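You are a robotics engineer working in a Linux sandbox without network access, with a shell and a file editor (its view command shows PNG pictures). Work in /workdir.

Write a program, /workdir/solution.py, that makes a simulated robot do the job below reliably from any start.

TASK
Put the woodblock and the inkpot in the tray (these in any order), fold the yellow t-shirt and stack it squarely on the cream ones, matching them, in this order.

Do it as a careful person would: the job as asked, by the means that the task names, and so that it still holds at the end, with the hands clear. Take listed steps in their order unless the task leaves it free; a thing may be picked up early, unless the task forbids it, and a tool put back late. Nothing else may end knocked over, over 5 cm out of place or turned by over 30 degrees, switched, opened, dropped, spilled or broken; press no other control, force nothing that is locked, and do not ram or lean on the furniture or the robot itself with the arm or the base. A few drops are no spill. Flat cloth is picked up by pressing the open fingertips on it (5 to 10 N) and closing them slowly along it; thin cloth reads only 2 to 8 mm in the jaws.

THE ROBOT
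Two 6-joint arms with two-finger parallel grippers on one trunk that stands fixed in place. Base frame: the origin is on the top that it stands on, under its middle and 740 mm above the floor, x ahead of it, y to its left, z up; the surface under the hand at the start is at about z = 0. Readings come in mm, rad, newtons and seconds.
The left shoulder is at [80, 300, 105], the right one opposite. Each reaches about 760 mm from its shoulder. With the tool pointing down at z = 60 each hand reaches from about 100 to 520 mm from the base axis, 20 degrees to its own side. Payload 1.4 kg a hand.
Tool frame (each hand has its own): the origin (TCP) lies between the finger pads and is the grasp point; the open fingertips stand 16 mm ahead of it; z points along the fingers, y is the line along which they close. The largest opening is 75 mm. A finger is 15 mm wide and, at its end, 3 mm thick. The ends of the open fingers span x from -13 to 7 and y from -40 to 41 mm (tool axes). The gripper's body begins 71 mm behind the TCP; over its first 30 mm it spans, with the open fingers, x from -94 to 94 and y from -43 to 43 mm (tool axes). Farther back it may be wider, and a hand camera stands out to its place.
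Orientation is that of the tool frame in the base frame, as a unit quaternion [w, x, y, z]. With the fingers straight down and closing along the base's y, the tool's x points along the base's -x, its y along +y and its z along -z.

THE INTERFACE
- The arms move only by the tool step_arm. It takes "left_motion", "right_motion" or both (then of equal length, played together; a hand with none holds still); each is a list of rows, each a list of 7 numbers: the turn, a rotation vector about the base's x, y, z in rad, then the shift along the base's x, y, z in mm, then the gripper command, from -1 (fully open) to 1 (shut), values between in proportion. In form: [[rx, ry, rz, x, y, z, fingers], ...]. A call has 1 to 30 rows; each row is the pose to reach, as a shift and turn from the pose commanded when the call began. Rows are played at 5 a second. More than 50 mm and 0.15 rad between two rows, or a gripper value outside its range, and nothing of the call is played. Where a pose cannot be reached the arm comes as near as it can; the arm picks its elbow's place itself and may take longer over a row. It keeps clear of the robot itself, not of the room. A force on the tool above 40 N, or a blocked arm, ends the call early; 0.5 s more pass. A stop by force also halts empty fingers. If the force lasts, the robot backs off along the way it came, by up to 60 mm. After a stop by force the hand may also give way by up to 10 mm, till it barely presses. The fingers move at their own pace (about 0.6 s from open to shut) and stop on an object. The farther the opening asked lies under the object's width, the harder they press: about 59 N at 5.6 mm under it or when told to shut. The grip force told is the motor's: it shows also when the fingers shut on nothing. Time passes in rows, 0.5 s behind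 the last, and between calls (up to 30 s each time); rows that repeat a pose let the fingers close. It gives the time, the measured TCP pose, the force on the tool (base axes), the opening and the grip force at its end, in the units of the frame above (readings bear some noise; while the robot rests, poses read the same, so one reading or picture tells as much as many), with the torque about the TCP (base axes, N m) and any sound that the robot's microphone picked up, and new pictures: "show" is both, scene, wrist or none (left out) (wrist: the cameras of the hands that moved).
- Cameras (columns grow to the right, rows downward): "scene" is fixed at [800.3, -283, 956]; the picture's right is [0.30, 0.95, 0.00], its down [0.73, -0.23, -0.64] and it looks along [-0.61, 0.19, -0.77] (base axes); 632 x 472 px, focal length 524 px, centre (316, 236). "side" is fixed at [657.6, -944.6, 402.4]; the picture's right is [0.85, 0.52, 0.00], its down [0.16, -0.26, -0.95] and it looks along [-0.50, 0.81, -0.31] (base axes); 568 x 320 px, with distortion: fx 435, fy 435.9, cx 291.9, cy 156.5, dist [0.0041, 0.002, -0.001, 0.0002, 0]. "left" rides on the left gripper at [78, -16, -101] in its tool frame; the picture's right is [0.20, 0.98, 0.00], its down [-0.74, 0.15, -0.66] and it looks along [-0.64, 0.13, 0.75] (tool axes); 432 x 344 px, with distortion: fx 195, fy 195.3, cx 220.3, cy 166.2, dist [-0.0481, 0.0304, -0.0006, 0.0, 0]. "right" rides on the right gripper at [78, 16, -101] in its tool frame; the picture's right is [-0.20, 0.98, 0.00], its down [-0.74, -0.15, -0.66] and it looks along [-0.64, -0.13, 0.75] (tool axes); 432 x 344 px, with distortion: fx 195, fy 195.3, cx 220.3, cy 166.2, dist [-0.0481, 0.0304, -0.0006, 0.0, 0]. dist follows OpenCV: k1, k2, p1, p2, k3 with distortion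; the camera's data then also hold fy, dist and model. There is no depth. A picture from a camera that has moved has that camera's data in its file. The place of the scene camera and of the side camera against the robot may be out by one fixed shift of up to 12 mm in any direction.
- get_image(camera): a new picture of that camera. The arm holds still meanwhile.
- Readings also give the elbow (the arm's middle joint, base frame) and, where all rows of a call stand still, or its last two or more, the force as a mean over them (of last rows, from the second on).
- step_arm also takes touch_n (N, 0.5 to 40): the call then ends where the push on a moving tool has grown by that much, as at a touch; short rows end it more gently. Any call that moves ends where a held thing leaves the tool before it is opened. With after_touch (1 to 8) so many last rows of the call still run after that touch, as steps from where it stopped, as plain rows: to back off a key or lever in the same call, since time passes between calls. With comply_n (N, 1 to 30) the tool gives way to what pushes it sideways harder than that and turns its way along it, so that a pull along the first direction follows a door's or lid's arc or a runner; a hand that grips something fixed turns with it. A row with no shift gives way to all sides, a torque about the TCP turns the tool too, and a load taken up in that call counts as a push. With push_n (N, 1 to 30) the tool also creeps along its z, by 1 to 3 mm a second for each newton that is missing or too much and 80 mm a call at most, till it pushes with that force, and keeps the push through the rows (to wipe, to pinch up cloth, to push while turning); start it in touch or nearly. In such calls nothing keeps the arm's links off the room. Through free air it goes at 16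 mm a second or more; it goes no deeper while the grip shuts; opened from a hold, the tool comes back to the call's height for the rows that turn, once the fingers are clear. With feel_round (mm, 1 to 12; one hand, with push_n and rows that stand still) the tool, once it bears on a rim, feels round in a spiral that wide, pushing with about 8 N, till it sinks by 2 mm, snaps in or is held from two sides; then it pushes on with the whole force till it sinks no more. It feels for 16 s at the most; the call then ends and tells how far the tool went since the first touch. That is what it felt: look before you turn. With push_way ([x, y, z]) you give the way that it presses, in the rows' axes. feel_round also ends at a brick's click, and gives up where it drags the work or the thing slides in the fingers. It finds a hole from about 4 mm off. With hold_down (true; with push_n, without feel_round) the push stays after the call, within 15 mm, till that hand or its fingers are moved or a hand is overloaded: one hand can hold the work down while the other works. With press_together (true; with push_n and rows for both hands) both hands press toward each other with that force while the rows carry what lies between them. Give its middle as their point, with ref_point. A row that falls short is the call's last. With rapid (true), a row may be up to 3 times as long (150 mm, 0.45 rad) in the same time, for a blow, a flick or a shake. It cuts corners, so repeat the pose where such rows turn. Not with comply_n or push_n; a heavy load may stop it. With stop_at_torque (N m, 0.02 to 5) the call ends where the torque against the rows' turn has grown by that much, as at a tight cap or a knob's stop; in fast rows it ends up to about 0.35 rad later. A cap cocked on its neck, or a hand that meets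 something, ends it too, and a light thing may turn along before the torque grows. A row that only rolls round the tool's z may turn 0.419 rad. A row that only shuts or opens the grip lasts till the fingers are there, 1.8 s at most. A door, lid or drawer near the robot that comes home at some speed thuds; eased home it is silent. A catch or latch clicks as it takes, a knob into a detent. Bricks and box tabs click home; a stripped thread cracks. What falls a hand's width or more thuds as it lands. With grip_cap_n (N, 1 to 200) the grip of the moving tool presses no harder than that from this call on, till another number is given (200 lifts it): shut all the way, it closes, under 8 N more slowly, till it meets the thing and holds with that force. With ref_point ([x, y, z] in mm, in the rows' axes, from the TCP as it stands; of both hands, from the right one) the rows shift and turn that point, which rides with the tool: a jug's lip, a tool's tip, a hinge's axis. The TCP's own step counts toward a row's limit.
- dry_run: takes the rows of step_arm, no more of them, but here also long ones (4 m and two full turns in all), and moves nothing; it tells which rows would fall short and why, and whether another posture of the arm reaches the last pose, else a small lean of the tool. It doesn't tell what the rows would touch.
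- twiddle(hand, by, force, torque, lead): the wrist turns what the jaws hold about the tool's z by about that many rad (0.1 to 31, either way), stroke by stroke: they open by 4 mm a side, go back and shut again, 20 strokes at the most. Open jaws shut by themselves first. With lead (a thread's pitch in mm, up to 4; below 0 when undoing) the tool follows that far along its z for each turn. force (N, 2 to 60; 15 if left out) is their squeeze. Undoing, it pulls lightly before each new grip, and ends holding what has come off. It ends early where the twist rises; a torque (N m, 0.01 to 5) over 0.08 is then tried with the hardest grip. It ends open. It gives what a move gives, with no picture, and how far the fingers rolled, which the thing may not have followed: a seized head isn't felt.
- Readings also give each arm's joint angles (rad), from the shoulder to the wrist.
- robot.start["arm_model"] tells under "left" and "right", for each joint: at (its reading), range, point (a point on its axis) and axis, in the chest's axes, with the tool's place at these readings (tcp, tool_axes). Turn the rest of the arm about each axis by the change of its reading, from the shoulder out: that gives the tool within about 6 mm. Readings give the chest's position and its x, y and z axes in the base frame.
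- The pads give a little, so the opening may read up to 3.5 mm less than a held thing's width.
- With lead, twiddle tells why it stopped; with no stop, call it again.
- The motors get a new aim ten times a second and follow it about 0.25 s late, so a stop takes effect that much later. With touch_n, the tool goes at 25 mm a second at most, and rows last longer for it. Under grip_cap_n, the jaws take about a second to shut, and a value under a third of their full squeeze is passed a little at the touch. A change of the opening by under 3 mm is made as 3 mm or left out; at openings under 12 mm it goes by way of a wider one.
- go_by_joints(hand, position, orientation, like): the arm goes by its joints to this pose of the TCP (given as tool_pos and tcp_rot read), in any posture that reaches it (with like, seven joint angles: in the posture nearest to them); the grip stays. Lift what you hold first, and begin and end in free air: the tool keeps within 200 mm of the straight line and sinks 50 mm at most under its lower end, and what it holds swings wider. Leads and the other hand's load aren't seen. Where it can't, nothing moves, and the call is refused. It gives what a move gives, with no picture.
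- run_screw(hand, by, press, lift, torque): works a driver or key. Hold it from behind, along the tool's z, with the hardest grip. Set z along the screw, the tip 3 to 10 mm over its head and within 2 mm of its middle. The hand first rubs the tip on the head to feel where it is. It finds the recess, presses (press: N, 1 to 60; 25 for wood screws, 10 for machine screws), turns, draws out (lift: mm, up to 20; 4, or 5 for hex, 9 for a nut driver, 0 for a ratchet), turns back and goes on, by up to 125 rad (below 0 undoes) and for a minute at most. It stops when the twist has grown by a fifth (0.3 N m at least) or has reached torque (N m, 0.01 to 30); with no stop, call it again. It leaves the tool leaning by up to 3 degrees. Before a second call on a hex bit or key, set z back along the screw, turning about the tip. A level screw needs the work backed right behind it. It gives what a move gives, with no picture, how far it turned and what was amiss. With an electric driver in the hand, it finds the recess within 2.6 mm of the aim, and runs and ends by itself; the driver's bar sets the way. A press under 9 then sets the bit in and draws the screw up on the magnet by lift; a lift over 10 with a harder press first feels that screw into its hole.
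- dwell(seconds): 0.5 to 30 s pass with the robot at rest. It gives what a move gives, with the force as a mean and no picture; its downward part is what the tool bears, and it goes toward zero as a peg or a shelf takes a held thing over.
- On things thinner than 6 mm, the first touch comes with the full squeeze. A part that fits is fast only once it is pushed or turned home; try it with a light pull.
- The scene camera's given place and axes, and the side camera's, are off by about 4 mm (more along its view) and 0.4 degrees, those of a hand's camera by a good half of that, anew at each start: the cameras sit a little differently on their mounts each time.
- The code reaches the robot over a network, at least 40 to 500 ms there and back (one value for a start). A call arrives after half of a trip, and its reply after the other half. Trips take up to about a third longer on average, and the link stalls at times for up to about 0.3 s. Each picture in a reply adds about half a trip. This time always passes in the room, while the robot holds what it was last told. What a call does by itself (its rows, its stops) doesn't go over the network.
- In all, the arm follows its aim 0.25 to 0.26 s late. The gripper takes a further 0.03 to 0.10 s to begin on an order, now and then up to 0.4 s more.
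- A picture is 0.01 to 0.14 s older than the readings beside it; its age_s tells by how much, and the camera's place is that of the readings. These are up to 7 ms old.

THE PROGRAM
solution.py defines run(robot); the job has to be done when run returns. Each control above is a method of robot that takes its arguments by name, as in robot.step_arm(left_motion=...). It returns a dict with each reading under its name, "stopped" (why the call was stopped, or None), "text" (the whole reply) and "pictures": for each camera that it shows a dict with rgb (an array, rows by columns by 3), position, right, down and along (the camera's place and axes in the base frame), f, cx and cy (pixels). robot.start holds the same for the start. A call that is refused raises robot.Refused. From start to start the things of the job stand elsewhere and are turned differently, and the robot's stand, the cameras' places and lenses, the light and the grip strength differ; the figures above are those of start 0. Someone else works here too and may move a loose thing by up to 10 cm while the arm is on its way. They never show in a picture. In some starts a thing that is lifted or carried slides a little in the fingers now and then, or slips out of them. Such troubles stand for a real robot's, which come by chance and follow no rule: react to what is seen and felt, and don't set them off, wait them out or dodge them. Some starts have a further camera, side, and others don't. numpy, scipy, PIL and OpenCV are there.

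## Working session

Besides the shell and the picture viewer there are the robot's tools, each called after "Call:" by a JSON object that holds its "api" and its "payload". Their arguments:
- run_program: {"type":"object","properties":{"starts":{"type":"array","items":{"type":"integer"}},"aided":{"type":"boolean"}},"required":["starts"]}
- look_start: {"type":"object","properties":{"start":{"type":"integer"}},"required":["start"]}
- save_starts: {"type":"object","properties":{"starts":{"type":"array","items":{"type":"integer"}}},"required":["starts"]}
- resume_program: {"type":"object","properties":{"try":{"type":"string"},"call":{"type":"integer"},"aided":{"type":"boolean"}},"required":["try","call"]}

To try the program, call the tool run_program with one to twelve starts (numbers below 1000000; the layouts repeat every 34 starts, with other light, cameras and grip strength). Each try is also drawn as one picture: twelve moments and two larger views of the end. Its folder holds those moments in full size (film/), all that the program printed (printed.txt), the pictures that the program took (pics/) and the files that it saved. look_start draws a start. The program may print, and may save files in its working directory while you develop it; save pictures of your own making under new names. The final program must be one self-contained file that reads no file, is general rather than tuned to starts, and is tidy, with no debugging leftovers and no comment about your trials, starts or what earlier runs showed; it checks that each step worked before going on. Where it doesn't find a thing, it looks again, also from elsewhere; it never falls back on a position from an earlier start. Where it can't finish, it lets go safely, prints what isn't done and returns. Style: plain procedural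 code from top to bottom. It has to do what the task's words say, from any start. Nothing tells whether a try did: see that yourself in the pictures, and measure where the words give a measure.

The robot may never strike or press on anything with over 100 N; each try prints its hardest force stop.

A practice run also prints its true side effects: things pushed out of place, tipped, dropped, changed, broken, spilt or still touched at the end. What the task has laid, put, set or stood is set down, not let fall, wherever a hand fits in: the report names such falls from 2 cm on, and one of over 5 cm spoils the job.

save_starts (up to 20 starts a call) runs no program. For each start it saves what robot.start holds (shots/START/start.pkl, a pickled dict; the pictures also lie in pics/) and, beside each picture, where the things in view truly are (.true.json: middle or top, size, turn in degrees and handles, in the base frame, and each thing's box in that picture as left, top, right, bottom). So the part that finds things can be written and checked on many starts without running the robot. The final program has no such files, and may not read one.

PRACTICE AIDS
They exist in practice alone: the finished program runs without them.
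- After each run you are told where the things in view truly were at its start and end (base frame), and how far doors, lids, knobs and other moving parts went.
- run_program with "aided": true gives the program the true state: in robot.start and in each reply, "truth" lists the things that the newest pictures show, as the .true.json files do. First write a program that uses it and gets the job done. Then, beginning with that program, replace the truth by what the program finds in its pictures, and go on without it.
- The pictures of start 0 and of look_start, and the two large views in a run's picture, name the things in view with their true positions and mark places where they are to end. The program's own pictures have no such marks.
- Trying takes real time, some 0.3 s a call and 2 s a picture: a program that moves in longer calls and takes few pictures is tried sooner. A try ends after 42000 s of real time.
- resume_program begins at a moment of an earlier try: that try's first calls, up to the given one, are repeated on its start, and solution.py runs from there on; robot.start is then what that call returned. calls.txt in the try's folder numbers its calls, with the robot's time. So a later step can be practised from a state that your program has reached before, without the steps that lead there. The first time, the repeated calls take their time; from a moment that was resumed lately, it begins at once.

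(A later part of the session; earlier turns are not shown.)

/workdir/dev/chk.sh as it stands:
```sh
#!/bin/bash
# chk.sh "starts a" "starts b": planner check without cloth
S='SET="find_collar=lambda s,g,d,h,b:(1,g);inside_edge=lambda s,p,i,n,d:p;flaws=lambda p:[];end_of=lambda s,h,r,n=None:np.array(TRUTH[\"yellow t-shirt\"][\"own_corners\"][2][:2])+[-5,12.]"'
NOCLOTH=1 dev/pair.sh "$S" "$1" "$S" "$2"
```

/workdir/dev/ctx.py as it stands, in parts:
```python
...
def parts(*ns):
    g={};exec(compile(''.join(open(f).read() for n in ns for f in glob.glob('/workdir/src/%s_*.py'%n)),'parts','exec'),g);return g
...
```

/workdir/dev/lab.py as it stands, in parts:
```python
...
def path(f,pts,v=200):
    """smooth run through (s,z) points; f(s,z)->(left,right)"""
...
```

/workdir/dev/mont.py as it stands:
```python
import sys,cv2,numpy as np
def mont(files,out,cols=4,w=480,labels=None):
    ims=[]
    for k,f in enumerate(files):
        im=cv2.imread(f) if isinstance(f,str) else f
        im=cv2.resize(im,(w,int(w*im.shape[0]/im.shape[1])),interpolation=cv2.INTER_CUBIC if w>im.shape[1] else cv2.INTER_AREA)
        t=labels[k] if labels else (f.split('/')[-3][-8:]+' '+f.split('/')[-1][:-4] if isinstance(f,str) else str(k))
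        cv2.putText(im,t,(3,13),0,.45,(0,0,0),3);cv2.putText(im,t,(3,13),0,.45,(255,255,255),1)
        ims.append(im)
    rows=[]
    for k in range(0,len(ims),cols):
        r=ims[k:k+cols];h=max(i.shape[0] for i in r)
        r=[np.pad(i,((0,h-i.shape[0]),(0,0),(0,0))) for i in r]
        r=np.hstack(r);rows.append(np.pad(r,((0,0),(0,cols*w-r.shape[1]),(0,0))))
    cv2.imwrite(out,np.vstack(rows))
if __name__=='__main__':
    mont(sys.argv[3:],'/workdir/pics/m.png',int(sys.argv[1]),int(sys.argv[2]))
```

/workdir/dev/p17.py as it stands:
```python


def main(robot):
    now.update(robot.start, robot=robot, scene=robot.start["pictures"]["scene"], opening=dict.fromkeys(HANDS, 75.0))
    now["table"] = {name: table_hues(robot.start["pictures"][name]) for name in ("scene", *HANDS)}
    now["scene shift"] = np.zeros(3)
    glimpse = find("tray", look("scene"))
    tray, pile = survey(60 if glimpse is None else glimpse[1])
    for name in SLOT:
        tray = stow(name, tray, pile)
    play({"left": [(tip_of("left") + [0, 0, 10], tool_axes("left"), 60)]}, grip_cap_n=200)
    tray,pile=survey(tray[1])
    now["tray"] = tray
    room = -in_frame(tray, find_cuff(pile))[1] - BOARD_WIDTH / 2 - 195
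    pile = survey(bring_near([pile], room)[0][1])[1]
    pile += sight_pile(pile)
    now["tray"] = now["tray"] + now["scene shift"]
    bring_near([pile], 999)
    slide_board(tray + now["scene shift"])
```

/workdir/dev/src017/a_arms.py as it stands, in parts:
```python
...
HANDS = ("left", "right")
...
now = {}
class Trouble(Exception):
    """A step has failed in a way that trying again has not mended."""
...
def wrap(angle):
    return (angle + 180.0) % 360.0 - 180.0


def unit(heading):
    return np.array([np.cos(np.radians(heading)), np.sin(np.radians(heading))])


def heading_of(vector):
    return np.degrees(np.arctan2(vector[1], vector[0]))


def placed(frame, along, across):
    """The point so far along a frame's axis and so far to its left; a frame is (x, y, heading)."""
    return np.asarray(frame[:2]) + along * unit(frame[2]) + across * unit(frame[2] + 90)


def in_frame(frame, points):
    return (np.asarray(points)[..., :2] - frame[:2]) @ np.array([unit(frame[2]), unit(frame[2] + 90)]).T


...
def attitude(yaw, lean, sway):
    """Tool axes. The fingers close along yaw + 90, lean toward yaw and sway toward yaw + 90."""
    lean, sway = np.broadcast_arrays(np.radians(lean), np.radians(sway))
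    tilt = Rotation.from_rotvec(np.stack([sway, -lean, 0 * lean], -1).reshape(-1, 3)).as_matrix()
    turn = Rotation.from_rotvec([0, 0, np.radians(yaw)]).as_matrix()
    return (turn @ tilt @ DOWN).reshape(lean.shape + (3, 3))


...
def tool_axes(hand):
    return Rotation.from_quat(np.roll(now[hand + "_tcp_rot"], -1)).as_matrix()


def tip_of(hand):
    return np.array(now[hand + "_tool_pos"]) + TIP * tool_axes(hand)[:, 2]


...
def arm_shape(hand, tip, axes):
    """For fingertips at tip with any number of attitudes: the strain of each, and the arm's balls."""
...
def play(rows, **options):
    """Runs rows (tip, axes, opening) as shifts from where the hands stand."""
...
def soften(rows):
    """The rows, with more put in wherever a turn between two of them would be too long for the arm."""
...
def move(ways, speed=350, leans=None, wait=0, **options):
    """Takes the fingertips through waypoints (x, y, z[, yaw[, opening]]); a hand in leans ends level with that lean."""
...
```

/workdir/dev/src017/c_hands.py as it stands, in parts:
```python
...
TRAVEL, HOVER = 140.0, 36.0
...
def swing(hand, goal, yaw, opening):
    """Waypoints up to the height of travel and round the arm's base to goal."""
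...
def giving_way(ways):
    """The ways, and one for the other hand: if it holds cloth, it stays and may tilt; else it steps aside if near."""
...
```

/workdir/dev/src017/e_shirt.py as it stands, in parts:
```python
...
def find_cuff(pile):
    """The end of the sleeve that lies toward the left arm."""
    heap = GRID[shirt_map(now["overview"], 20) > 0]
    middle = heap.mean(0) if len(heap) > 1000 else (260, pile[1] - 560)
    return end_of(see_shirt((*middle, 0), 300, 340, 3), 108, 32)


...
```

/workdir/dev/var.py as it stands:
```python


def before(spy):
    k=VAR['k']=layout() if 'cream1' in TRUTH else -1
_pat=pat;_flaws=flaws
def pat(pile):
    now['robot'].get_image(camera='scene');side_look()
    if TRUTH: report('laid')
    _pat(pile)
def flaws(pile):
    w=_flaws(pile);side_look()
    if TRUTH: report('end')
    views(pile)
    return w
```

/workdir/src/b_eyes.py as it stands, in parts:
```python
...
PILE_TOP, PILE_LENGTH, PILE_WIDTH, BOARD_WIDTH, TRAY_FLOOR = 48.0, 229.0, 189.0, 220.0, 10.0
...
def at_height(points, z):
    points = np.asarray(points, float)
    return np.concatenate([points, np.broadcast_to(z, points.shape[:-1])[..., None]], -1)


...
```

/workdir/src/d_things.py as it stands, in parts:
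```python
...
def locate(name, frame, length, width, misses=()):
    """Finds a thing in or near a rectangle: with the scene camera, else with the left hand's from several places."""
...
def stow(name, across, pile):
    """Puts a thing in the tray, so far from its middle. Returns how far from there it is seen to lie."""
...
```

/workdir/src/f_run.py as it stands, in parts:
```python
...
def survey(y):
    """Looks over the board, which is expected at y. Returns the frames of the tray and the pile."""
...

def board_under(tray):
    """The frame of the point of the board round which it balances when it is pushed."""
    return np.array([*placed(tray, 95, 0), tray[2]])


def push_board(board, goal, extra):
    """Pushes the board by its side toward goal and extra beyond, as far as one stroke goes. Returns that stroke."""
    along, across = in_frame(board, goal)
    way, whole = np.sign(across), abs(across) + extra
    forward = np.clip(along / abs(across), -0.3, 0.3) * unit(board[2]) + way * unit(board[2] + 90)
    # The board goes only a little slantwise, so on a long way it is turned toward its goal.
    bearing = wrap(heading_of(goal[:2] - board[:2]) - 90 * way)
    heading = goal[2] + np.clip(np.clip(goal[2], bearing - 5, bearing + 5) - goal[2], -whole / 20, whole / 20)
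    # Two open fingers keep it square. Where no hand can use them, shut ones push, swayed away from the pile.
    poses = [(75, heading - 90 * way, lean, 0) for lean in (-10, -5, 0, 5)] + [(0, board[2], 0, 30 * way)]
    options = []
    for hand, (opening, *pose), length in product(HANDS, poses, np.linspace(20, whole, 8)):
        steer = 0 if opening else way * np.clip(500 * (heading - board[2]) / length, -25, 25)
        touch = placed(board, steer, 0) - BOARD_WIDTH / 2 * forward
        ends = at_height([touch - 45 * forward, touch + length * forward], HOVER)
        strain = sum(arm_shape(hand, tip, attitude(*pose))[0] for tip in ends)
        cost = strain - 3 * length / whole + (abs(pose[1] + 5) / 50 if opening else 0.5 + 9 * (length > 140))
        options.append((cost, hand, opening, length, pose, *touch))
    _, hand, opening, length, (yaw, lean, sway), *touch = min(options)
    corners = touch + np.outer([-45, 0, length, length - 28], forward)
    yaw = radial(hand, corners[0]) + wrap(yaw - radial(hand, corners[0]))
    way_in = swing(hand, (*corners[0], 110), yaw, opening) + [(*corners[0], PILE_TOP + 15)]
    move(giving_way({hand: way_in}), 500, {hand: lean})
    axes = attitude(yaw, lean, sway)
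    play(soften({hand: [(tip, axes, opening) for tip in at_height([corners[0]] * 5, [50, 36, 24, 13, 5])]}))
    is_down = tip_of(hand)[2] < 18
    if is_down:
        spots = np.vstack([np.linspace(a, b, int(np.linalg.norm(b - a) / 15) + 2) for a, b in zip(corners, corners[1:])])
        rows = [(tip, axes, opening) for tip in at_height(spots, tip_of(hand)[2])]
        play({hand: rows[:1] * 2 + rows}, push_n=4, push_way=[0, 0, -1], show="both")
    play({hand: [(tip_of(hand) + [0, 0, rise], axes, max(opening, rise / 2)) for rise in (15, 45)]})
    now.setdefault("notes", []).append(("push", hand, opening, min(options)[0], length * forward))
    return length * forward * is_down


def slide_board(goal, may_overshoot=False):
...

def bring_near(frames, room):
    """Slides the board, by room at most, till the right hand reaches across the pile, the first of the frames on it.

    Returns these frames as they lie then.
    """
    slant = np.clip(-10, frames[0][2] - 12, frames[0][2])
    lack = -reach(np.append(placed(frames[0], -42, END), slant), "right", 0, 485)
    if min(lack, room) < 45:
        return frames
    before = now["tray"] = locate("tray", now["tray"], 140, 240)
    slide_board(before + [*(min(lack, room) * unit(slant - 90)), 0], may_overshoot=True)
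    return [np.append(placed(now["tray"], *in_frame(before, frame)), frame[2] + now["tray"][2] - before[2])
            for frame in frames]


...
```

Call:
{"api": "run_program", "payload": {"starts": [5,11,19,23,24,15,39,45,53,57,58,31], "aided": true}}

```text
start 5: the program ran to its end; ended at 170 s after 101 calls; force stops 0; side effects: none; picture: runs/019_start5/film.png
truly, at the start (base frame, mm): woodblock middle [424.0, 295.0, 10.0], turned -64.0 degrees; tray top [221.0, 92.0, 10.0], turned 91.0 degrees; inkpot middle [319.0, 304.0, 20.0], turned -113.0 degrees; yellow t-shirt middle [316.0, -449.0, 32.0], its own corners (two of the hem, then the upper outer ends) [[393.0, -428.0, 1.0], [323.0, -451.0, 1.0], [247.0, -362.0, 1.0], [385.0, -513.0, 1.0]], the middle of its top edge [230.0, -444.0, 5.0], 21% lying open; folded cream t-shirt middle [415.0, 97.0, 37.0], turned 91.0 degrees; folded cream t-shirt middle [406.0, 95.0, 16.0], turned 90.0 degrees; stock board middle [351.0, 94.0, 3.0], turned 91.0 degrees; tray middle [221.0, 92.0, 17.0], turned 91.0 degrees; purple block middle [350.0, 655.0, 12.0], turned -178.0 degrees
truly, at the end (base frame, mm): woodblock middle [225.0, 129.0, 20.0], turned 16.0 degrees; tray top [233.0, 95.0, 10.0], turned 103.0 degrees; inkpot middle [244.0, 53.0, 30.0], turned -85.0 degrees; yellow t-shirt middle [316.0, -449.0, 32.0], its own corners (two of the hem, then the upper outer ends) [[393.0, -428.0, 1.0], [323.0, -451.0, 1.0], [247.0, -362.0, 1.0], [385.0, -513.0, 1.0]], the middle of its top edge [230.0, -444.0, 5.0], 21% lying open; tray middle [233.0, 95.0, 17.0], turned 103.0 degrees; stock board middle [360.0, 136.0, 3.0], turned 103.0 degrees; folded cream t-shirt middle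 [421.0, 150.0, 37.0], turned 104.0 degrees; folded cream t-shirt middle [413.0, 141.0, 16.0], turned 103.0 degrees
STOP stow.set_down stopped in row 6 (left hand): the held thing left the tool; the commanded pose is now the measured one []

start 11: the program ran to its end; ended at 156 s after 96 calls; force stops 0; side effects: shirt board was pushed out of place; picture: runs/019_start11/film.png
truly, at the start (base frame, mm): woodblock middle [469.0, 356.0, 10.0], turned -86.0 degrees; tray top [221.0, 102.0, 10.0], turned 103.0 degrees; inkpot middle [405.0, 384.0, 20.0], turned -80.0 degrees; yellow t-shirt middle [277.0, -409.0, 32.0], its own corners (two of the hem, then the upper outer ends) [[356.0, -404.0, 1.0], [284.0, -413.0, 1.0], [227.0, -311.0, 1.0], [332.0, -486.0, 1.0]], the middle of its top edge [193.0, -387.0, 5.0], 21% lying open; folded cream t-shirt middle [409.0, 147.0, 37.0], turned 103.0 degrees; folded cream t-shirt middle [401.0, 139.0, 16.0], turned 102.0 degrees; stock board middle [348.0, 131.0, 3.0], turned 103.0 degrees; tray middle [221.0, 102.0, 17.0], turned 103.0 degrees; purple block middle [400.0, 705.0, 12.0], turned -178.0 degrees
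truly, at the end (base frame, mm): woodblock middle [282.0, -105.0, 20.0], turned -172.0 degrees; tray top [281.0, -137.0, 10.0], turned 95.0 degrees; inkpot middle [285.0, -184.0, 30.0], turned -86.0 degrees; yellow t-shirt middle [277.0, -409.0, 32.0], its own corners (two of the hem, then the upper outer ends) [[356.0, -404.0, 1.0], [284.0, -413.0, 1.0], [227.0, -311.0, 1.0], [332.0, -486.0, 1.0]], the middle of its top edge [193.0, -387.0, 5.0], 21% lying open; tray middle [281.0, -137.0, 17.0], turned 95.0 degrees; stock board middle [412.0, -112.0, 3.0], turned 94.0 degrees; folded cream t-shirt middle [474.0, -109.0, 37.0], turned 95.0 degrees; folded cream t-shirt middle [465.0, -114.0, 16.0], turned 94.0 degrees; address label middle [265.0, 765.0, 75.0], turned 90.0 degrees; label feeder middle [239.0, 765.0, 38.0], turned 90.0 degrees; purple block middle [400.0, 705.0, 12.0], turned -178.0 degrees

start 19: the program ran to its end; ended at 184 s after 95 calls; force stops 0; side effects: none; picture: runs/019_start19/film.png
truly, at the start (base frame, mm): woodblock middle [524.0, 440.0, 10.0], turned -121.0 degrees; tray top [218.0, 206.0, 10.0], turned 85.0 degrees; inkpot middle [429.0, 446.0, 20.0], turned -101.0 degrees; yellow t-shirt middle [312.0, -372.0, 32.0], its own corners (two of the hem, then the upper outer ends) [[391.0, -367.0, 1.0], [319.0, -376.0, 1.0], [262.0, -274.0, 1.0], [368.0, -449.0, 1.0]], the middle of its top edge [228.0, -351.0, 5.0], 21% lying open; purple block middle [400.0, 805.0, 12.0], turned -178.0 degrees; address label middle [265.0, 865.0, 75.0], turned 90.0 degrees; label feeder middle [239.0, 865.0, 38.0], turned 90.0 degrees; tray middle [218.0, 206.0, 17.0], turned 85.0 degrees; stock board middle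 [347.0, 194.0, 3.0], turned 85.0 degrees; folded cream t-shirt middle [410.0, 190.0, 37.0], turned 85.0 degrees; folded cream t-shirt middle [403.0, 194.0, 16.0], turned 84.0 degrees
truly, at the end (base frame, mm): woodblock middle [210.0, 258.0, 20.0], turned -165.0 degrees; tray top [210.0, 216.0, 10.0], turned 91.0 degrees; inkpot middle [214.0, 181.0, 30.0], turned -128.0 degrees; yellow t-shirt middle [312.0, -372.0, 32.0], its own corners (two of the hem, then the upper outer ends) [[391.0, -367.0, 1.0], [319.0, -376.0, 1.0], [262.0, -274.0, 1.0], [368.0, -449.0, 1.0]], the middle of its top edge [228.0, -351.0, 5.0], 21% lying open; tray middle [210.0, 216.0, 17.0], turned 91.0 degrees; folded cream t-shirt middle [405.0, 208.0, 37.0], turned 92.0 degrees; stock board middle [342.0, 199.0, 3.0], turned 92.0 degrees; folded cream t-shirt middle [396.0, 205.0, 16.0], turned 91.0 degrees

start 23: the program ran to its end; ended at 173 s after 100 calls; force stops 0; side effects: shirt board was pushed out of place; picture: runs/019_start23/film.png
truly, at the start (base frame, mm): woodblock middle [460.0, 314.0, 10.0], turned -82.0 degrees; tray top [241.0, 138.0, 10.0], turned 81.0 degrees; inkpot middle [365.0, 348.0, 20.0], turned -72.0 degrees; yellow t-shirt middle [273.0, -422.0, 32.0], its own corners (two of the hem, then the upper outer ends) [[352.0, -419.0, 1.0], [279.0, -426.0, 1.0], [225.0, -323.0, 1.0], [326.0, -500.0, 1.0]], the middle of its top edge [190.0, -398.0, 5.0], 20% lying open; folded cream t-shirt middle [433.0, 110.0, 37.0], turned 82.0 degrees; stock board middle [370.0, 117.0, 3.0], turned 81.0 degrees; folded cream t-shirt middle [426.0, 116.0, 16.0], turned 80.0 degrees; tray middle [241.0, 138.0, 17.0], turned 81.0 degrees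; purple block middle [400.0, 705.0, 12.0], turned -178.0 degrees
truly, at the end (base frame, mm): woodblock middle [219.0, 58.0, 20.0], turned -10.0 degrees; tray top [208.0, 23.0, 10.0], turned 80.0 degrees; inkpot middle [202.0, -20.0, 30.0], turned -93.0 degrees; yellow t-shirt middle [273.0, -422.0, 32.0], its own corners (two of the hem, then the upper outer ends) [[352.0, -419.0, 1.0], [279.0, -426.0, 1.0], [225.0, -323.0, 1.0], [326.0, -500.0, 1.0]], the middle of its top edge [190.0, -398.0, 5.0], 20% lying open; tray middle [208.0, 23.0, 17.0], turned 80.0 degrees; stock board middle [341.0, 15.0, 3.0], turned 79.0 degrees; folded cream t-shirt middle [403.0, 2.0, 37.0], turned 80.0 degrees; folded cream t-shirt middle [396.0, 9.0, 16.0], turned 79.0 degrees
truly, parts that move: door lever turns from 0 (shut) to 40 (open) degrees: -0 at the start, -0 to -0 on the way, -0 at the end

start 24: the program ran to its end; ended at 151 s after 94 calls; force stops 0; side effects: none; picture: runs/019_start24/film.png
truly, at the start (base frame, mm): woodblock middle [450.0, 298.0, 10.0], turned -78.0 degrees; tray top [212.0, 78.0, 10.0], turned 96.0 degrees; inkpot middle [345.0, 315.0, 20.0], turned -99.0 degrees; yellow t-shirt middle [197.0, -521.0, 32.0], its own corners (two of the hem, then the upper outer ends) [[275.0, -529.0, 1.0], [203.0, -526.0, 1.0], [164.0, -415.0, 1.0], [238.0, -606.0, 1.0]], the middle of its top edge [118.0, -485.0, 5.0], 20% lying open; folded cream t-shirt middle [404.0, 100.0, 37.0], turned 97.0 degrees; folded cream t-shirt middle [395.0, 94.0, 16.0], turned 95.0 degrees; stock board middle [341.0, 92.0, 3.0], turned 96.0 degrees; tray middle [212.0, 78.0, 17.0], turned 96.0 degrees; purple block middle [350.0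, 655.0, 12.0], turned -178.0 degrees
truly, at the end (base frame, mm): woodblock middle [213.0, 60.0, 20.0], turned 14.0 degrees; tray top [224.0, 26.0, 10.0], turned 102.0 degrees; inkpot middle [235.0, -15.0, 30.0], turned -87.0 degrees; yellow t-shirt middle [197.0, -521.0, 32.0], its own corners (two of the hem, then the upper outer ends) [[275.0, -529.0, 1.0], [203.0, -526.0, 1.0], [164.0, -415.0, 1.0], [238.0, -606.0, 1.0]], the middle of its top edge [118.0, -485.0, 5.0], 20% lying open; tray middle [224.0, 26.0, 17.0], turned 102.0 degrees; stock board middle [360.0, 45.0, 3.0], turned 103.0 degrees; folded cream t-shirt middle [418.0, 62.0, 37.0], turned 103.0 degrees; folded cream t-shirt middle [410.0, 53.0, 16.0], turned 102.0 degrees

start 15: the program ran to its end; ended at 149 s after 94 calls; force stops 0; side effects: none; picture: runs/019_start15/film.png
truly, at the start (base frame, mm): woodblock middle [483.0, 276.0, 10.0], turned -99.0 degrees; tray top [200.0, 47.0, 10.0], turned 103.0 degrees; inkpot middle [351.0, 307.0, 20.0], turned -83.0 degrees; yellow t-shirt middle [324.0, -491.0, 32.0], its own corners (two of the hem, then the upper outer ends) [[402.0, -480.0, 1.0], [331.0, -494.0, 1.0], [267.0, -396.0, 1.0], [384.0, -563.0, 1.0]], the middle of its top edge [239.0, -475.0, 5.0], 21% lying open; folded cream t-shirt middle [388.0, 93.0, 37.0], turned 104.0 degrees; folded cream t-shirt middle [380.0, 85.0, 16.0], turned 102.0 degrees; stock board middle [326.0, 77.0, 3.0], turned 103.0 degrees; tray middle [200.0, 47.0, 17.0], turned 103.0 degrees; purple block middle [350.0, 655.0, 12.0], turned -178.0 degrees
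truly, at the end (base frame, mm): woodblock middle [206.0, 69.0, 20.0], turned -161.0 degrees; tray top [221.0, 29.0, 10.0], turned 108.0 degrees; inkpot middle [231.0, -6.0, 30.0], turned -67.0 degrees; yellow t-shirt middle [324.0, -491.0, 32.0], its own corners (two of the hem, then the upper outer ends) [[402.0, -480.0, 1.0], [331.0, -494.0, 1.0], [267.0, -396.0, 1.0], [384.0, -563.0, 1.0]], the middle of its top edge [239.0, -475.0, 5.0], 21% lying open; tray middle [221.0, 29.0, 17.0], turned 108.0 degrees; folded cream t-shirt middle [407.0, 93.0, 37.0], turned 109.0 degrees; stock board middle [349.0, 72.0, 3.0], turned 108.0 degrees; folded cream t-shirt middle [400.0, 88.0, 16.0], turned 107.0 degrees

start 39: the program ran to its end; ended at 177 s after 95 calls; force stops 0; side effects: shirt board was pushed out of place; picture: runs/019_start39/film.png
truly, at the start (base frame, mm): woodblock middle [424.0, 295.0, 10.0], turned -64.0 degrees; tray top [221.0, 92.0, 10.0], turned 91.0 degrees; inkpot middle [319.0, 304.0, 20.0], turned -113.0 degrees; yellow t-shirt middle [316.0, -449.0, 32.0], its own corners (two of the hem, then the upper outer ends) [[393.0, -428.0, 1.0], [323.0, -451.0, 1.0], [247.0, -362.0, 1.0], [385.0, -513.0, 1.0]], the middle of its top edge [230.0, -444.0, 5.0], 21% lying open; folded cream t-shirt middle [415.0, 97.0, 37.0], turned 91.0 degrees; folded cream t-shirt middle [406.0, 95.0, 16.0], turned 90.0 degrees; stock board middle [351.0, 94.0, 3.0], turned 91.0 degrees; tray middle [221.0, 92.0, 17.0], turned 91.0 degrees; purple block middle [350.0, 655.0, 12.0], turned -178.0 degrees
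truly, at the end (base frame, mm): woodblock middle [226.0, 75.0, 20.0], turned 3.0 degrees; tray top [224.0, 30.0, 10.0], turned 93.0 degrees; inkpot middle [229.0, -6.0, 30.0], turned -106.0 degrees; yellow t-shirt middle [316.0, -449.0, 32.0], its own corners (two of the hem, then the upper outer ends) [[393.0, -428.0, 1.0], [323.0, -451.0, 1.0], [247.0, -362.0, 1.0], [385.0, -513.0, 1.0]], the middle of its top edge [230.0, -444.0, 5.0], 21% lying open; tray middle [224.0, 30.0, 17.0], turned 93.0 degrees; stock board middle [359.0, 24.0, 3.0], turned 93.0 degrees; folded cream t-shirt middle [443.0, 60.0, 16.0], turned 79.0 degrees; folded cream t-shirt middle [461.0, 43.0, 37.0], turned 84.0 degrees

start 45: the program ran to its end; ended at 149 s after 94 calls; force stops 0; side effects: shirt board was pushed out of place; picture: runs/019_start45/film.png
truly, at the start (base frame, mm): woodblock middle [469.0, 356.0, 10.0], turned -86.0 degrees; tray top [221.0, 102.0, 10.0], turned 103.0 degrees; inkpot middle [405.0, 384.0, 20.0], turned -80.0 degrees; yellow t-shirt middle [277.0, -409.0, 32.0], its own corners (two of the hem, then the upper outer ends) [[356.0, -404.0, 1.0], [284.0, -413.0, 1.0], [227.0, -311.0, 1.0], [332.0, -486.0, 1.0]], the middle of its top edge [193.0, -387.0, 5.0], 21% lying open; folded cream t-shirt middle [409.0, 147.0, 37.0], turned 103.0 degrees; folded cream t-shirt middle [401.0, 139.0, 16.0], turned 102.0 degrees; stock board middle [348.0, 131.0, 3.0], turned 103.0 degrees; tray middle [221.0, 102.0, 17.0], turned 103.0 degrees; purple block middle [400.0, 705.0, 12.0], turned -178.0 degrees
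truly, at the end (base frame, mm): woodblock middle [264.0, 99.0, 20.0], turned -171.0 degrees; tray top [263.0, 68.0, 10.0], turned 96.0 degrees; inkpot middle [270.0, 25.0, 30.0], turned -86.0 degrees; yellow t-shirt middle [277.0, -409.0, 32.0], its own corners (two of the hem, then the upper outer ends) [[356.0, -404.0, 1.0], [284.0, -413.0, 1.0], [227.0, -311.0, 1.0], [332.0, -486.0, 1.0]], the middle of its top edge [193.0, -387.0, 5.0], 21% lying open; tray middle [263.0, 68.0, 17.0], turned 96.0 degrees; stock board middle [398.0, 72.0, 3.0], turned 95.0 degrees; folded cream t-shirt middle [459.0, 83.0, 37.0], turned 96.0 degrees; folded cream t-shirt middle [450.0, 76.0, 16.0], turned 95.0 degrees

start 53: the program ran to its end; ended at 181 s after 94 calls; force stops 0; side effects: shirt board was pushed out of place; picture: runs/019_start53/film.png
truly, at the start (base frame, mm): woodblock middle [524.0, 440.0, 10.0], turned -121.0 degrees; tray top [218.0, 206.0, 10.0], turned 85.0 degrees; inkpot middle [429.0, 446.0, 20.0], turned -101.0 degrees; yellow t-shirt middle [312.0, -372.0, 32.0], its own corners (two of the hem, then the upper outer ends) [[391.0, -367.0, 1.0], [319.0, -376.0, 1.0], [262.0, -274.0, 1.0], [368.0, -449.0, 1.0]], the middle of its top edge [228.0, -351.0, 5.0], 21% lying open; purple block middle [400.0, 805.0, 12.0], turned -178.0 degrees; address label middle [265.0, 865.0, 75.0], turned 90.0 degrees; label feeder middle [239.0, 865.0, 38.0], turned 90.0 degrees; tray middle [218.0, 206.0, 17.0], turned 85.0 degrees; stock board middle [347.0, 194.0, 3.0], turned 85.0 degrees; folded cream t-shirt middle [410.0, 190.0, 37.0], turned 85.0 degrees; folded cream t-shirt middle [403.0, 194.0, 16.0], turned 84.0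 degrees
truly, at the end (base frame, mm): woodblock middle [200.0, 192.0, 20.0], turned -166.0 degrees; tray top [201.0, 156.0, 10.0], turned 91.0 degrees; inkpot middle [211.0, 114.0, 30.0], turned -122.0 degrees; yellow t-shirt middle [312.0, -372.0, 32.0], its own corners (two of the hem, then the upper outer ends) [[391.0, -367.0, 1.0], [319.0, -376.0, 1.0], [262.0, -274.0, 1.0], [368.0, -449.0, 1.0]], the middle of its top edge [228.0, -351.0, 5.0], 21% lying open; tray middle [201.0, 156.0, 17.0], turned 91.0 degrees; stock board middle [335.0, 137.0, 3.0], turned 91.0 degrees; folded cream t-shirt middle [397.0, 146.0, 37.0], turned 91.0 degrees; folded cream t-shirt middle [390.0, 144.0, 16.0], turned 89.0 degrees

start 57: the program ran to its end; ended at 165 s after 104 calls; force stops 0; side effects: none; picture: runs/019_start57/film.png
truly, at the start (base frame, mm): woodblock middle [460.0, 314.0, 10.0], turned -82.0 degrees; tray top [241.0, 138.0, 10.0], turned 81.0 degrees; inkpot middle [365.0, 348.0, 20.0], turned -72.0 degrees; yellow t-shirt middle [273.0, -422.0, 32.0], its own corners (two of the hem, then the upper outer ends) [[352.0, -419.0, 1.0], [279.0, -426.0, 1.0], [225.0, -323.0, 1.0], [326.0, -500.0, 1.0]], the middle of its top edge [190.0, -398.0, 5.0], 20% lying open; folded cream t-shirt middle [433.0, 110.0, 37.0], turned 82.0 degrees; stock board middle [370.0, 117.0, 3.0], turned 81.0 degrees; folded cream t-shirt middle [426.0, 116.0, 16.0], turned 80.0 degrees; tray middle [241.0, 138.0, 17.0], turned 81.0 degrees; purple block middle [400.0, 705.0, 12.0], turned -178.0 degrees
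truly, at the end (base frame, mm): woodblock middle [224.0, 115.0, 20.0], turned -10.0 degrees; tray top [216.0, 79.0, 10.0], turned 80.0 degrees; inkpot middle [210.0, 40.0, 30.0], turned -92.0 degrees; yellow t-shirt middle [273.0, -422.0, 32.0], its own corners (two of the hem, then the upper outer ends) [[352.0, -419.0, 1.0], [279.0, -426.0, 1.0], [225.0, -323.0, 1.0], [326.0, -500.0, 1.0]], the middle of its top edge [190.0, -398.0, 5.0], 20% lying open; tray middle [216.0, 79.0, 17.0], turned 80.0 degrees; address label middle [265.0, 765.0, 75.0], turned 90.0 degrees; label feeder middle [239.0, 765.0, 38.0], turned 90.0 degrees; stock board middle [352.0, 84.0, 3.0], turned 79.0 degrees; folded cream t-shirt middle [411.0, 64.0, 37.0], turned 80.0 degrees; folded cream t-shirt middle [405.0, 71.0, 16.0], turned 79.0 degrees; purple block middle [400.0, 705.0, 12.0], turned -178.0 degrees

start 58: the program ran to its end; ended at 159 s after 94 calls; force stops 0; side effects: shirt board was pushed out of place; picture: runs/019_start58/film.png
truly, at the start (base frame, mm): woodblock middle [450.0, 298.0, 10.0], turned -78.0 degrees; tray top [212.0, 78.0, 10.0], turned 96.0 degrees; inkpot middle [345.0, 315.0, 20.0], turned -99.0 degrees; yellow t-shirt middle [197.0, -521.0, 32.0], its own corners (two of the hem, then the upper outer ends) [[275.0, -529.0, 1.0], [203.0, -526.0, 1.0], [164.0, -415.0, 1.0], [238.0, -606.0, 1.0]], the middle of its top edge [118.0, -485.0, 5.0], 20% lying open; folded cream t-shirt middle [404.0, 100.0, 37.0], turned 97.0 degrees; folded cream t-shirt middle [395.0, 94.0, 16.0], turned 95.0 degrees; stock board middle [341.0, 92.0, 3.0], turned 96.0 degrees; tray middle [212.0, 78.0, 17.0], turned 96.0 degrees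; purple block middle [350.0, 655.0, 12.0], turned -178.0 degrees
truly, at the end (base frame, mm): woodblock middle [243.0, 141.0, 20.0], turned 11.0 degrees; tray top [249.0, 104.0, 10.0], turned 99.0 degrees; inkpot middle [257.0, 64.0, 30.0], turned -90.0 degrees; yellow t-shirt middle [197.0, -521.0, 32.0], its own corners (two of the hem, then the upper outer ends) [[275.0, -529.0, 1.0], [203.0, -526.0, 1.0], [164.0, -415.0, 1.0], [238.0, -606.0, 1.0]], the middle of its top edge [118.0, -485.0, 5.0], 20% lying open; tray middle [249.0, 104.0, 17.0], turned 99.0 degrees; stock board middle [392.0, 120.0, 3.0], turned 100.0 degrees; folded cream t-shirt middle [450.0, 134.0, 37.0], turned 100.0 degrees; folded cream t-shirt middle [442.0, 125.0, 16.0], turned 99.0 degrees

start 31: the program ran to its end; ended at 235 s after 115 calls; force stops 0; side effects: shirt board was pushed out of place; picture: runs/019_start31/film.png
truly, at the start (base frame, mm): woodblock middle [411.0, 303.0, 10.0], turned -92.0 degrees; tray top [175.0, 21.0, 10.0], turned 110.0 degrees; inkpot middle [327.0, 290.0, 20.0], turned -56.0 degrees; yellow t-shirt middle [259.0, -514.0, 32.0], its own corners (two of the hem, then the upper outer ends) [[338.0, -521.0, 1.0], [265.0, -519.0, 1.0], [224.0, -409.0, 1.0], [302.0, -598.0, 1.0]], the middle of its top edge [179.0, -479.0, 5.0], 21% lying open; folded cream t-shirt middle [356.0, 91.0, 37.0], turned 111.0 degrees; folded cream t-shirt middle [350.0, 87.0, 16.0], turned 110.0 degrees; stock board middle [297.0, 66.0, 3.0], turned 110.0 degrees; tray middle [175.0, 21.0, 17.0], turned 110.0 degrees; purple block middle [350.0, 655.0, 12.0], turned -178.0 degrees
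truly, at the end (base frame, mm): woodblock middle [213.0, 19.0, 20.0], turned -163.0 degrees; tray top [226.0, -16.0, 10.0], turned 109.0 degrees; inkpot middle [235.0, -52.0, 30.0], turned 149.0 degrees; yellow t-shirt middle [259.0, -514.0, 32.0], its own corners (two of the hem, then the upper outer ends) [[338.0, -521.0, 1.0], [265.0, -519.0, 1.0], [224.0, -409.0, 1.0], [302.0, -598.0, 1.0]], the middle of its top edge [179.0, -479.0, 5.0], 21% lying open; folded cream t-shirt middle [415.0, 52.0, 37.0], turned 112.0 degrees; stock board middle [356.0, 27.0, 3.0], turned 110.0 degrees; tray middle [226.0, -16.0, 17.0], turned 109.0 degrees; folded cream t-shirt middle [405.0, 49.0, 16.0], turned 109.0 degrees
truly, parts that move: door lever turns from 0 (shut) to 40 (open) degrees: -0 at the start, -0 to -0 on the way, -0 at the end
```

```bash
cd /workdir; cat > dev/t35.py <<'E'
import sys;sys.path.insert(0,'/workdir/dev')
from ctx import *
np.set_printoptions(precision=0,suppress=True,linewidth=200,legacy='1.25')
g=parts('a');in_frame=g['in_frame']
from scipy.spatial.transform import Rotation as R
def fr(x): return np.array([*x['centre'][:2],(x['yaw']+45)%90-45])
res={}
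for i in (5, 11, 19, 23, 24, 15, 39, 45, 53, 57, 58, 31):
    L=util.log(19,i);S={};st=[]
    for e in L:
        for x in e['r'].get('truth') or []:
            if x['name']=='stock board': S['B']=fr(x)
            if x['name']=='tray' and 'top' not in x: S['T']=fr(x)
            if x['name'].startswith('folded') and x['centre'][2]>30: S['P']=fr(x)
        st.append(dict(S))
    for k,e in enumerate(L):
        for n in e.get('notes',[]):
            if n[0]=='var':
                j=next((j for j in range(k+1,len(L)) if 'clear_view' in L[j]['tag']),None)
                a,b=st[k-2],st[j];h=n[1];w=1 if h=='right' else -1
                p=L[j-2]['r'];tip=np.array(p[h+'_tool_pos'])+16*R.from_quat(np.roll(p[h+'_tcp_rot'],-1)).as_matrix()[:,2]
                res.setdefault(n[1:],[]).append((i,w*in_frame(a['B'],b['B'])[1],w*(b['B'][2]-a['B'][2]),in_frame(b['B'],tip)[0],w*(in_frame(b['B'],b['T'])-in_frame(a['B'],a['T']))[1],w*(in_frame(b['B'],b['P'])-in_frame(a['B'],a['P']))[1],tip[2]))
for v in sorted(res):
    r=np.array(res[v]);print(v)
    for nm,c in zip(('moved','rot','contact','tray slip','pile slip','z'),r.T[1:]): print('   %-10s'%nm,' '.join('%4.0f'%x for x in c),'  med %.0f'%np.median(c))
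E
python dev/t35.py
```

```text
Traceback (most recent call last):
  File "/workdir/dev/t35.py", line 21, in <module>
    p=L[j-2]['r'];tip=np.array(p[h+'_tool_pos'])+16*R.from_quat(np.roll(p[h+'_tcp_rot'],-1)).as_matrix()[:,2]
                               ~^^^^^^^^^^^^^^^
KeyError: 'right_tool_pos'
```

```bash
cd /workdir; python - <<'E'
s=open('dev/t35.py').read()
s=s.replace("p=L[j-2]['r'];","p=[x['r'] for x in L[k:j] if h+'_tool_pos' in x['r']][-2];")
open('dev/t35.py','w').write(s)
E
python dev/t35.py
```

```text
('left', 0, 15, 15)
   moved       104  110  100  113  100   87  103   89   99   99   84   68   med 100
   rot          -6   -0    1   -2   -4   -7   -0   -0    1    1   -7   -3   med -1
   contact     -37  -28  -20  -28  -34  -36  -15  -35  -24  -27  -49  -43   med -31
   tray slip     1   -7  -14   -3   -2   -2   -2   -9  -19    1  -14  -18   med -5
   pile slip    -1   -1   -3    1   -1   -1   -2   -2   -4   -1   -1   -1   med -1
   z            -0    6    2    0    1    2   -1    4    2   -0    1    1   med 1
('left', 1, 7, 15)
   moved        93  111   78   99   98   98   97   97  104   90   94   87   med 97
   rot          -6    1    1   -0   -6   -6   -3   -1    2    8   -7   -5   med -2
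   contact     -32  -27  -20  -22  -36  -37  -19  -36  -18  -20  -43  -41   med -30
   tray slip    -3    0   -3   -1   -4   -7   -4   -1   -0   -1   -3   -4   med -3
   pile slip    -0   -1   -0    1   -2   -2    0    0   -2    0   -1    0   med -0
   z            -1    4    3   -0    3    2   -0    4    2    1    1    5   med 2
('left', 1, 15, 15)
   moved        88  111   82  111  105  105  104   97   84  113   96  100   med 102
   rot          -4    1    1   -1   -4   -5   -2   -1    2   -0   -7   -5   med -2
   contact     -37  -31  -20  -30  -36  -35  -19  -35  -24  -28  -40  -43   med -33
   tray slip    -3   -4   -5   -3  -13   -8   -7   -6   -4   -5  -14  -14   med -6
   pile slip    -2   -2   -1   -0   -4   -2   -1   -2   -1   -1   -2   -3   med -2
   z            -1    4    2   -0    2    2    0    4    2   -1    2    3   med 2
('left', 1, 30, 15)
   moved        97  117   83  100   92   95   93  100  101   94   91  103   med 96
   rot          -6    2    1   -0   -4   -5   -2   -0    2    1   -6   -4   med -1
   contact     -36  -29  -22  -27  -40  -35  -19  -34  -19  -21  -44  -36   med -31
   tray slip    -3   -2   -7   -3  -24   -9  -18  -11   -7   -6  -21   -4   med -7
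   pile slip     1   -0   -1    0   -3   -1   -1   -3   -2   -2   -3   -1   med -1
   z            -2    5    2   -1    3    2   -0    5    2   -1    2    2   med 2
('left', 4, 15, 15)
   moved        85  102   91  112  108   94  100   75   87  119   86   91   med 92
   rot          -5    2    2   -1   -4   -3   -0   -0    1    1   -8   -5   med -0
   contact     -38  -27  -20  -28  -40  -34  -19  -36  -29  -20  -53  -44   med -32
   tray slip   -16   -7   -8  -16  -31  -19  -12   -9  -17  -19  -36  -16   med -16
   pile slip    -3   -1   -3   -4   -7   -5   26   -2   -5   -6   -6   -2   med -4
   z            -1    6    1   -1    1    2   -0    4    2   -0    0    3   med 1
('right', 0, 15, 15)
   moved        95   63   72   74   79   99   23   88   76   93   97   85   med 82
   rot          -3   -1    2   -1   -2   -3    0   -1    1    3   -6   -4   med -1
   contact     -34  -22  -28  -34  -36  -31  -19  -37  -27  -25  -51  -41   med -32
   tray slip    -1   -6   -3  -10  -20   -5   -4   -1   -9  -19  -18  -16   med -8
   pile slip     1   -2    1   -1   -4   -2   37   -1   -1   -8   -3   -2   med -1
   z            -0    1    9    2    4    3    4    3    7    3    4    2   med 3
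('right', 1, 7, 15)
   moved       100   57   93   95   85   90   96   69   74  102   79   70   med 87
   rot          -4    0    2   -1   -4   -5   -2   -2    3    2   -6   -5   med -2
   contact     -33  -31  -27  -34  -39  -35  -19  -36  -21  -28  -45  -40   med -34
   tray slip    -4    0   -3   -3   -2   -2   -3   -1   -1   -3   -6   -2   med -3
   pile slip     0   -1    1   -0   -1   -1    1   -1   -1   -1   -1   -0   med -1
   z            -1    2   10    3    3    3   -2    3   10    3    4    3   med 3
('right', 1, 15, 15)
   moved       103   61   96   79   88   85   98   70  101   82   92   89   med 88
   rot          -4    0    2   -2   -3   -4    1   -2    3    1   -6   -4   med -2
   contact     -36  -27  -27  -30  -40  -35  -17  -35  -30  -22  -45  -42   med -32
   tray slip    -7   -6   -2   -7   -7   -4   -2   -7   -5   -9  -12   -7   med -7
   pile slip    -2   -2   -0   -1   -2   -1   -3   -1   -2   -3   -1    0   med -2
   z            -1    4   10    2    3    3   -2    4    8    2    4    2   med 3
('right', 1, 30, 15)
   moved        99   62  100   96  106   98  110   81   81  113  100   71   med 99
   rot          -2   -1    4   -1   -4   -4   -2   -2    4    2   -6   -4   med -2
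   contact     -35  -21  -26  -30  -41  -33  -18  -38  -24  -29  -49  -40   med -31
   tray slip    -9   -5   -7  -11  -10   -5   -7   -5   -6  -10  -13   -8   med -7
   pile slip    -2    0   -3   -1   -2   -1    1   -1   -3   -3   -1   -1   med -1
   z            -1    1   10    2    3    2   -2    3    9    3    4    2   med 3
('right', 4, 15, 15)
   moved       112   58   79   86   96   96  100   83   84   89   99   76   med 88
   rot          -2   -1    3   -1   -2   -5   -2   -3    3    1   -7   -5   med -2
   contact     -34  -16  -32  -32  -37  -39  -14  -38  -35  -28  -63  -44   med -34
   tray slip   -15  -17   -0  -13  -23  -29  -15  -16   -6  -21  -30  -18   med -17
   pile slip    -4   -4   -1   -3   -6   -6   -1   -2   -1   -6   -4   -4   med -4
   z            -1   -0    8    1    3    2   -3    3    7    2    4    2   med 2
```

```bash
cd /workdir; python - <<'E'
s=open('src/f_run.py').read()
a=s.index('def board_under');b=s.index('def bring_near')
new='''def board_under(tray):
    """The frame of the point that the loaded board balances on when it is pushed."""
    return np.array([*placed(tray, 104, 0), tray[2]])


def push_board(board, goal, extra):
    """Pushes the board by its side with shut fingers, one stroke toward goal and extra beyond. Returns that stroke."""
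    along, across = in_frame(board, goal)
    way, whole = np.sign(across), abs(across) + extra
    length = whole / np.ceil(whole / 125)
    forward = np.clip(along / abs(across), -0.27, 0.27) * unit(board[2]) + way * unit(board[2] + 90)
    # The board goes only a little slantwise, so on a long way it is steered toward its goal.
    bearing = wrap(heading_of(goal[:2] - board[:2]) - 90 * way)
    heading = goal[2] + np.clip(np.clip(goal[2], bearing - 5, bearing + 5) - goal[2], -whole / 25, whole / 25)
    touch = placed(board, way * np.clip(280 * (heading - board[2]) / length, -18, 18), 0) - BOARD_WIDTH / 2 * forward
    corners = touch + np.outer([-52, 0, length, length - 28], forward)
    # The hand is tilted away from the pile, and its fingertips glide on the table.
    poses = list(product(HANDS, (0, -10, 10, 20)))
    costs = [abs(lean) / 50 + sum(arm_shape(hand, tip, attitude(board[2], lean, 15 * way))[0]
                                  for tip in at_height(corners[::2], HOVER)) for hand, lean in poses]
    hand, lean = poses[np.argmin(costs)]
    axes = attitude(board[2], lean, 15 * way)
    way_in = swing(hand, (*corners[0], 110), board[2], 0) + [(*corners[0], PILE_TOP + 15)]
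    move(giving_way({hand: way_in}), 500, {hand: lean})
    play(soften({hand: [(tip, axes, 0) for tip in at_height([corners[0]] * 5, [50, 36, 24, 13, 5])]}))
    is_down = tip_of(hand)[2] < 20 and not now["stopped"]
    if is_down:
        legs = [np.linspace(a, b, count) for a, b, count in zip(corners, corners[1:], (5, int(length / 7) + 2, 3))]
        spots = at_height(np.vstack([corners[0], *legs]), tip_of(hand)[2])
        play({hand: [(tip, tool_axes(hand), 0) for tip in spots]}, push_n=1, push_way=[0, 0, -1], show="both")
    play({hand: [(tip_of(hand) + [0, 0, rise], tool_axes(hand), rise / 2) for rise in (15, 45)]})
    now.setdefault("notes", []).append(("push", hand, lean, min(costs), length * forward))
    return length * forward * is_down


def slide_board(goal, may_overshoot=False):
    """Slides the board till the tray on it stands at goal."""
    extra, first = 14, in_frame(board_under(now["tray"]), board_under(goal))[1]
    for _ in range(10):
        before = now["tray"]
        lack = in_frame(board_under(before), board_under(goal))[1]
        if abs(lack) < 20 or may_overshoot and lack * first < 0:
            return
        stroke = push_board(board_under(before), board_under(goal), extra)
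        now["tray"] = locate("tray", before + [*stroke, 0], 140, 260)
        # The fingers fall short by about as much on each stroke.
        extra = np.clip(np.linalg.norm(stroke) - abs(in_frame(board_under(before), board_under(now["tray"]))[1]), 0, 60)
        now.setdefault("notes", []).append(("slid", in_frame(board_under(now["tray"]), board_under(goal)), now["tray"][2] - goal[2]))
    raise Trouble("the board does not slide to its place")


'''
open('src/f_run.py','w').write(s[:a]+new+s[b:])
s=open('dev/p17.py').read()
s=s.replace('''    tray, pile = survey(60 if glimpse is None else glimpse[1])
    for name in SLOT:
        tray = stow(name, tray, pile)
''','''    tray, pile = survey(60 if glimpse is None else glimpse[1])
    across = -40
    for name in ("inkpot", "woodblock"):
        across = np.copysign(40, -stow(name, across, pile))
''').replace('999','room2').replace('    bring_near([pile], room2)','    bring_near([pile], -in_frame(now["tray"], find_cuff(pile))[1] - 150)')
open('dev/p17.py','w').write(s)
E
dev/build.sh dev/spy.py dev/piles.py dev/var.py; N="push" timeout 550 dev/chk.sh "1 8 11 23" "10 29 24 19" 2>&1 | sed 's/array//g; s/\([0-9]\.[0-9]\)[0-9]*/\1/g; s/push., //g' | cut -c1-600 | tail -90
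```

```text
1190 solution.py
start 1 time 189.3 calls 80 cpu 13.4 {('fold_sides.carry', 'gap'): 15, ('fold_sides.let_go', 'gap'): 3} 
(''left', 0, 0.0, ([-28., -77.])) (''left', 0, 0.0, ([-21.2, -57.4])) (''left', 0, 0.0, ([-32.7, -89.7])) (''right', 0, 0.0, ([31.1, 85.8])) (''right', 0, 0.0, ([31.4, 78.3])) (''left', 0, 0.0, ([28.7, 71.1]))
   strain {('halve.carry', 'r'): 2.7}
start 8 time 188.9 calls 82 cpu 12.5 {} 
(''left', 0, 0.0, ([-16.5, -93.6])) (''left', 0, 0.0, ([ -19.5, -110.8])) (''left', 0, 0.0, ([-16. , -88.7])) (''right', 0, 0.0, ([ 19.4, 110.4])) (''right', 0, 0.0, ([ 18.6, 100.1])) (''left', 0, 0.0, ([15.8, 92.8]))
start 11 time 152.9 calls 66 cpu 10.9 {} 
(''left', 0, 0.0, ([  14.3, -101.8])) (''right', 0, 0.0, ([-17.4, 122.8]))
start 23 time 164.1 calls 73 cpu 10.9 {} 
(''left', 0, 0.0, ([-11.1, -63.2])) (''left', 0, 0.0, ([ -7.9, -43.2])) (''right', 0, 0.0, ([11.1, 67.3])) (''right', 0, 0.0, ([11.5, 42.4]))
start 10 time 200.7 calls 87 cpu 13.6 {} 
(''left', 0, 0.0, ([ -5.8, -66.5])) (''left', 0, 0.0, ([ -3. , -44.7])) (''left', 0, 0.0, ([ -10.3, -117.9])) (''left', 0, 0.0, ([ -8. , -96.1])) (''right', 0, 0.0, ([ 10.3, 123.7])) (''right', 0, 0.0, ([ 10.1, 113.7])) (''left', 0, 0.0, ([  9.5, 105.1]))
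start 29 time 221.5 calls 98 cpu 14.4 {('drag_out.clear_view', 'right', 'jump'): 0.7} 
(''left', 10, 0.2, ([-15. , -84.9])) (''left', 0, 0.0, ([-12.5, -74.3])) (''left', 0, 0.0, ([-12.4, -68.1])) (''left', 0, 0.0, ([-11.3, -64.2])) (''left', 0, 0.0, ([ -8.2, -42.9])) (''right', 0, 0.0, ([17.2, 95.9])) (''right', 0, 0.0, ([16.3, 88.6])) (''left', 0, 0.0, ([16.9, 87.4])) (''left', 0, 0.0, ([14.9, 80.7]))
start 24 time 148.3 calls 67 cpu 10.1 {} 
(''left', 0, 0.0, ([ -7. , -80.5])) (''right', 0, 0.0, ([  9.3, 102.2])) (''left', 0, 0.0, ([  0.1, -22.5]))
start 19 time 159.9 calls 71 cpu 10.5 {} 
(''left', 0, 0.0, ([-15.2, -86.3])) (''left', 0, 0.0, ([-11.4, -63.9])) (''right', 0, 0.0, ([16.2, 90.1])) (''right', 0, 0.0, ([10.4, 52.9]))
```

```bash
cd /workdir; mkdir -p dev/src020 && cp src/* dev/src020/
```

```text
(no output)
```

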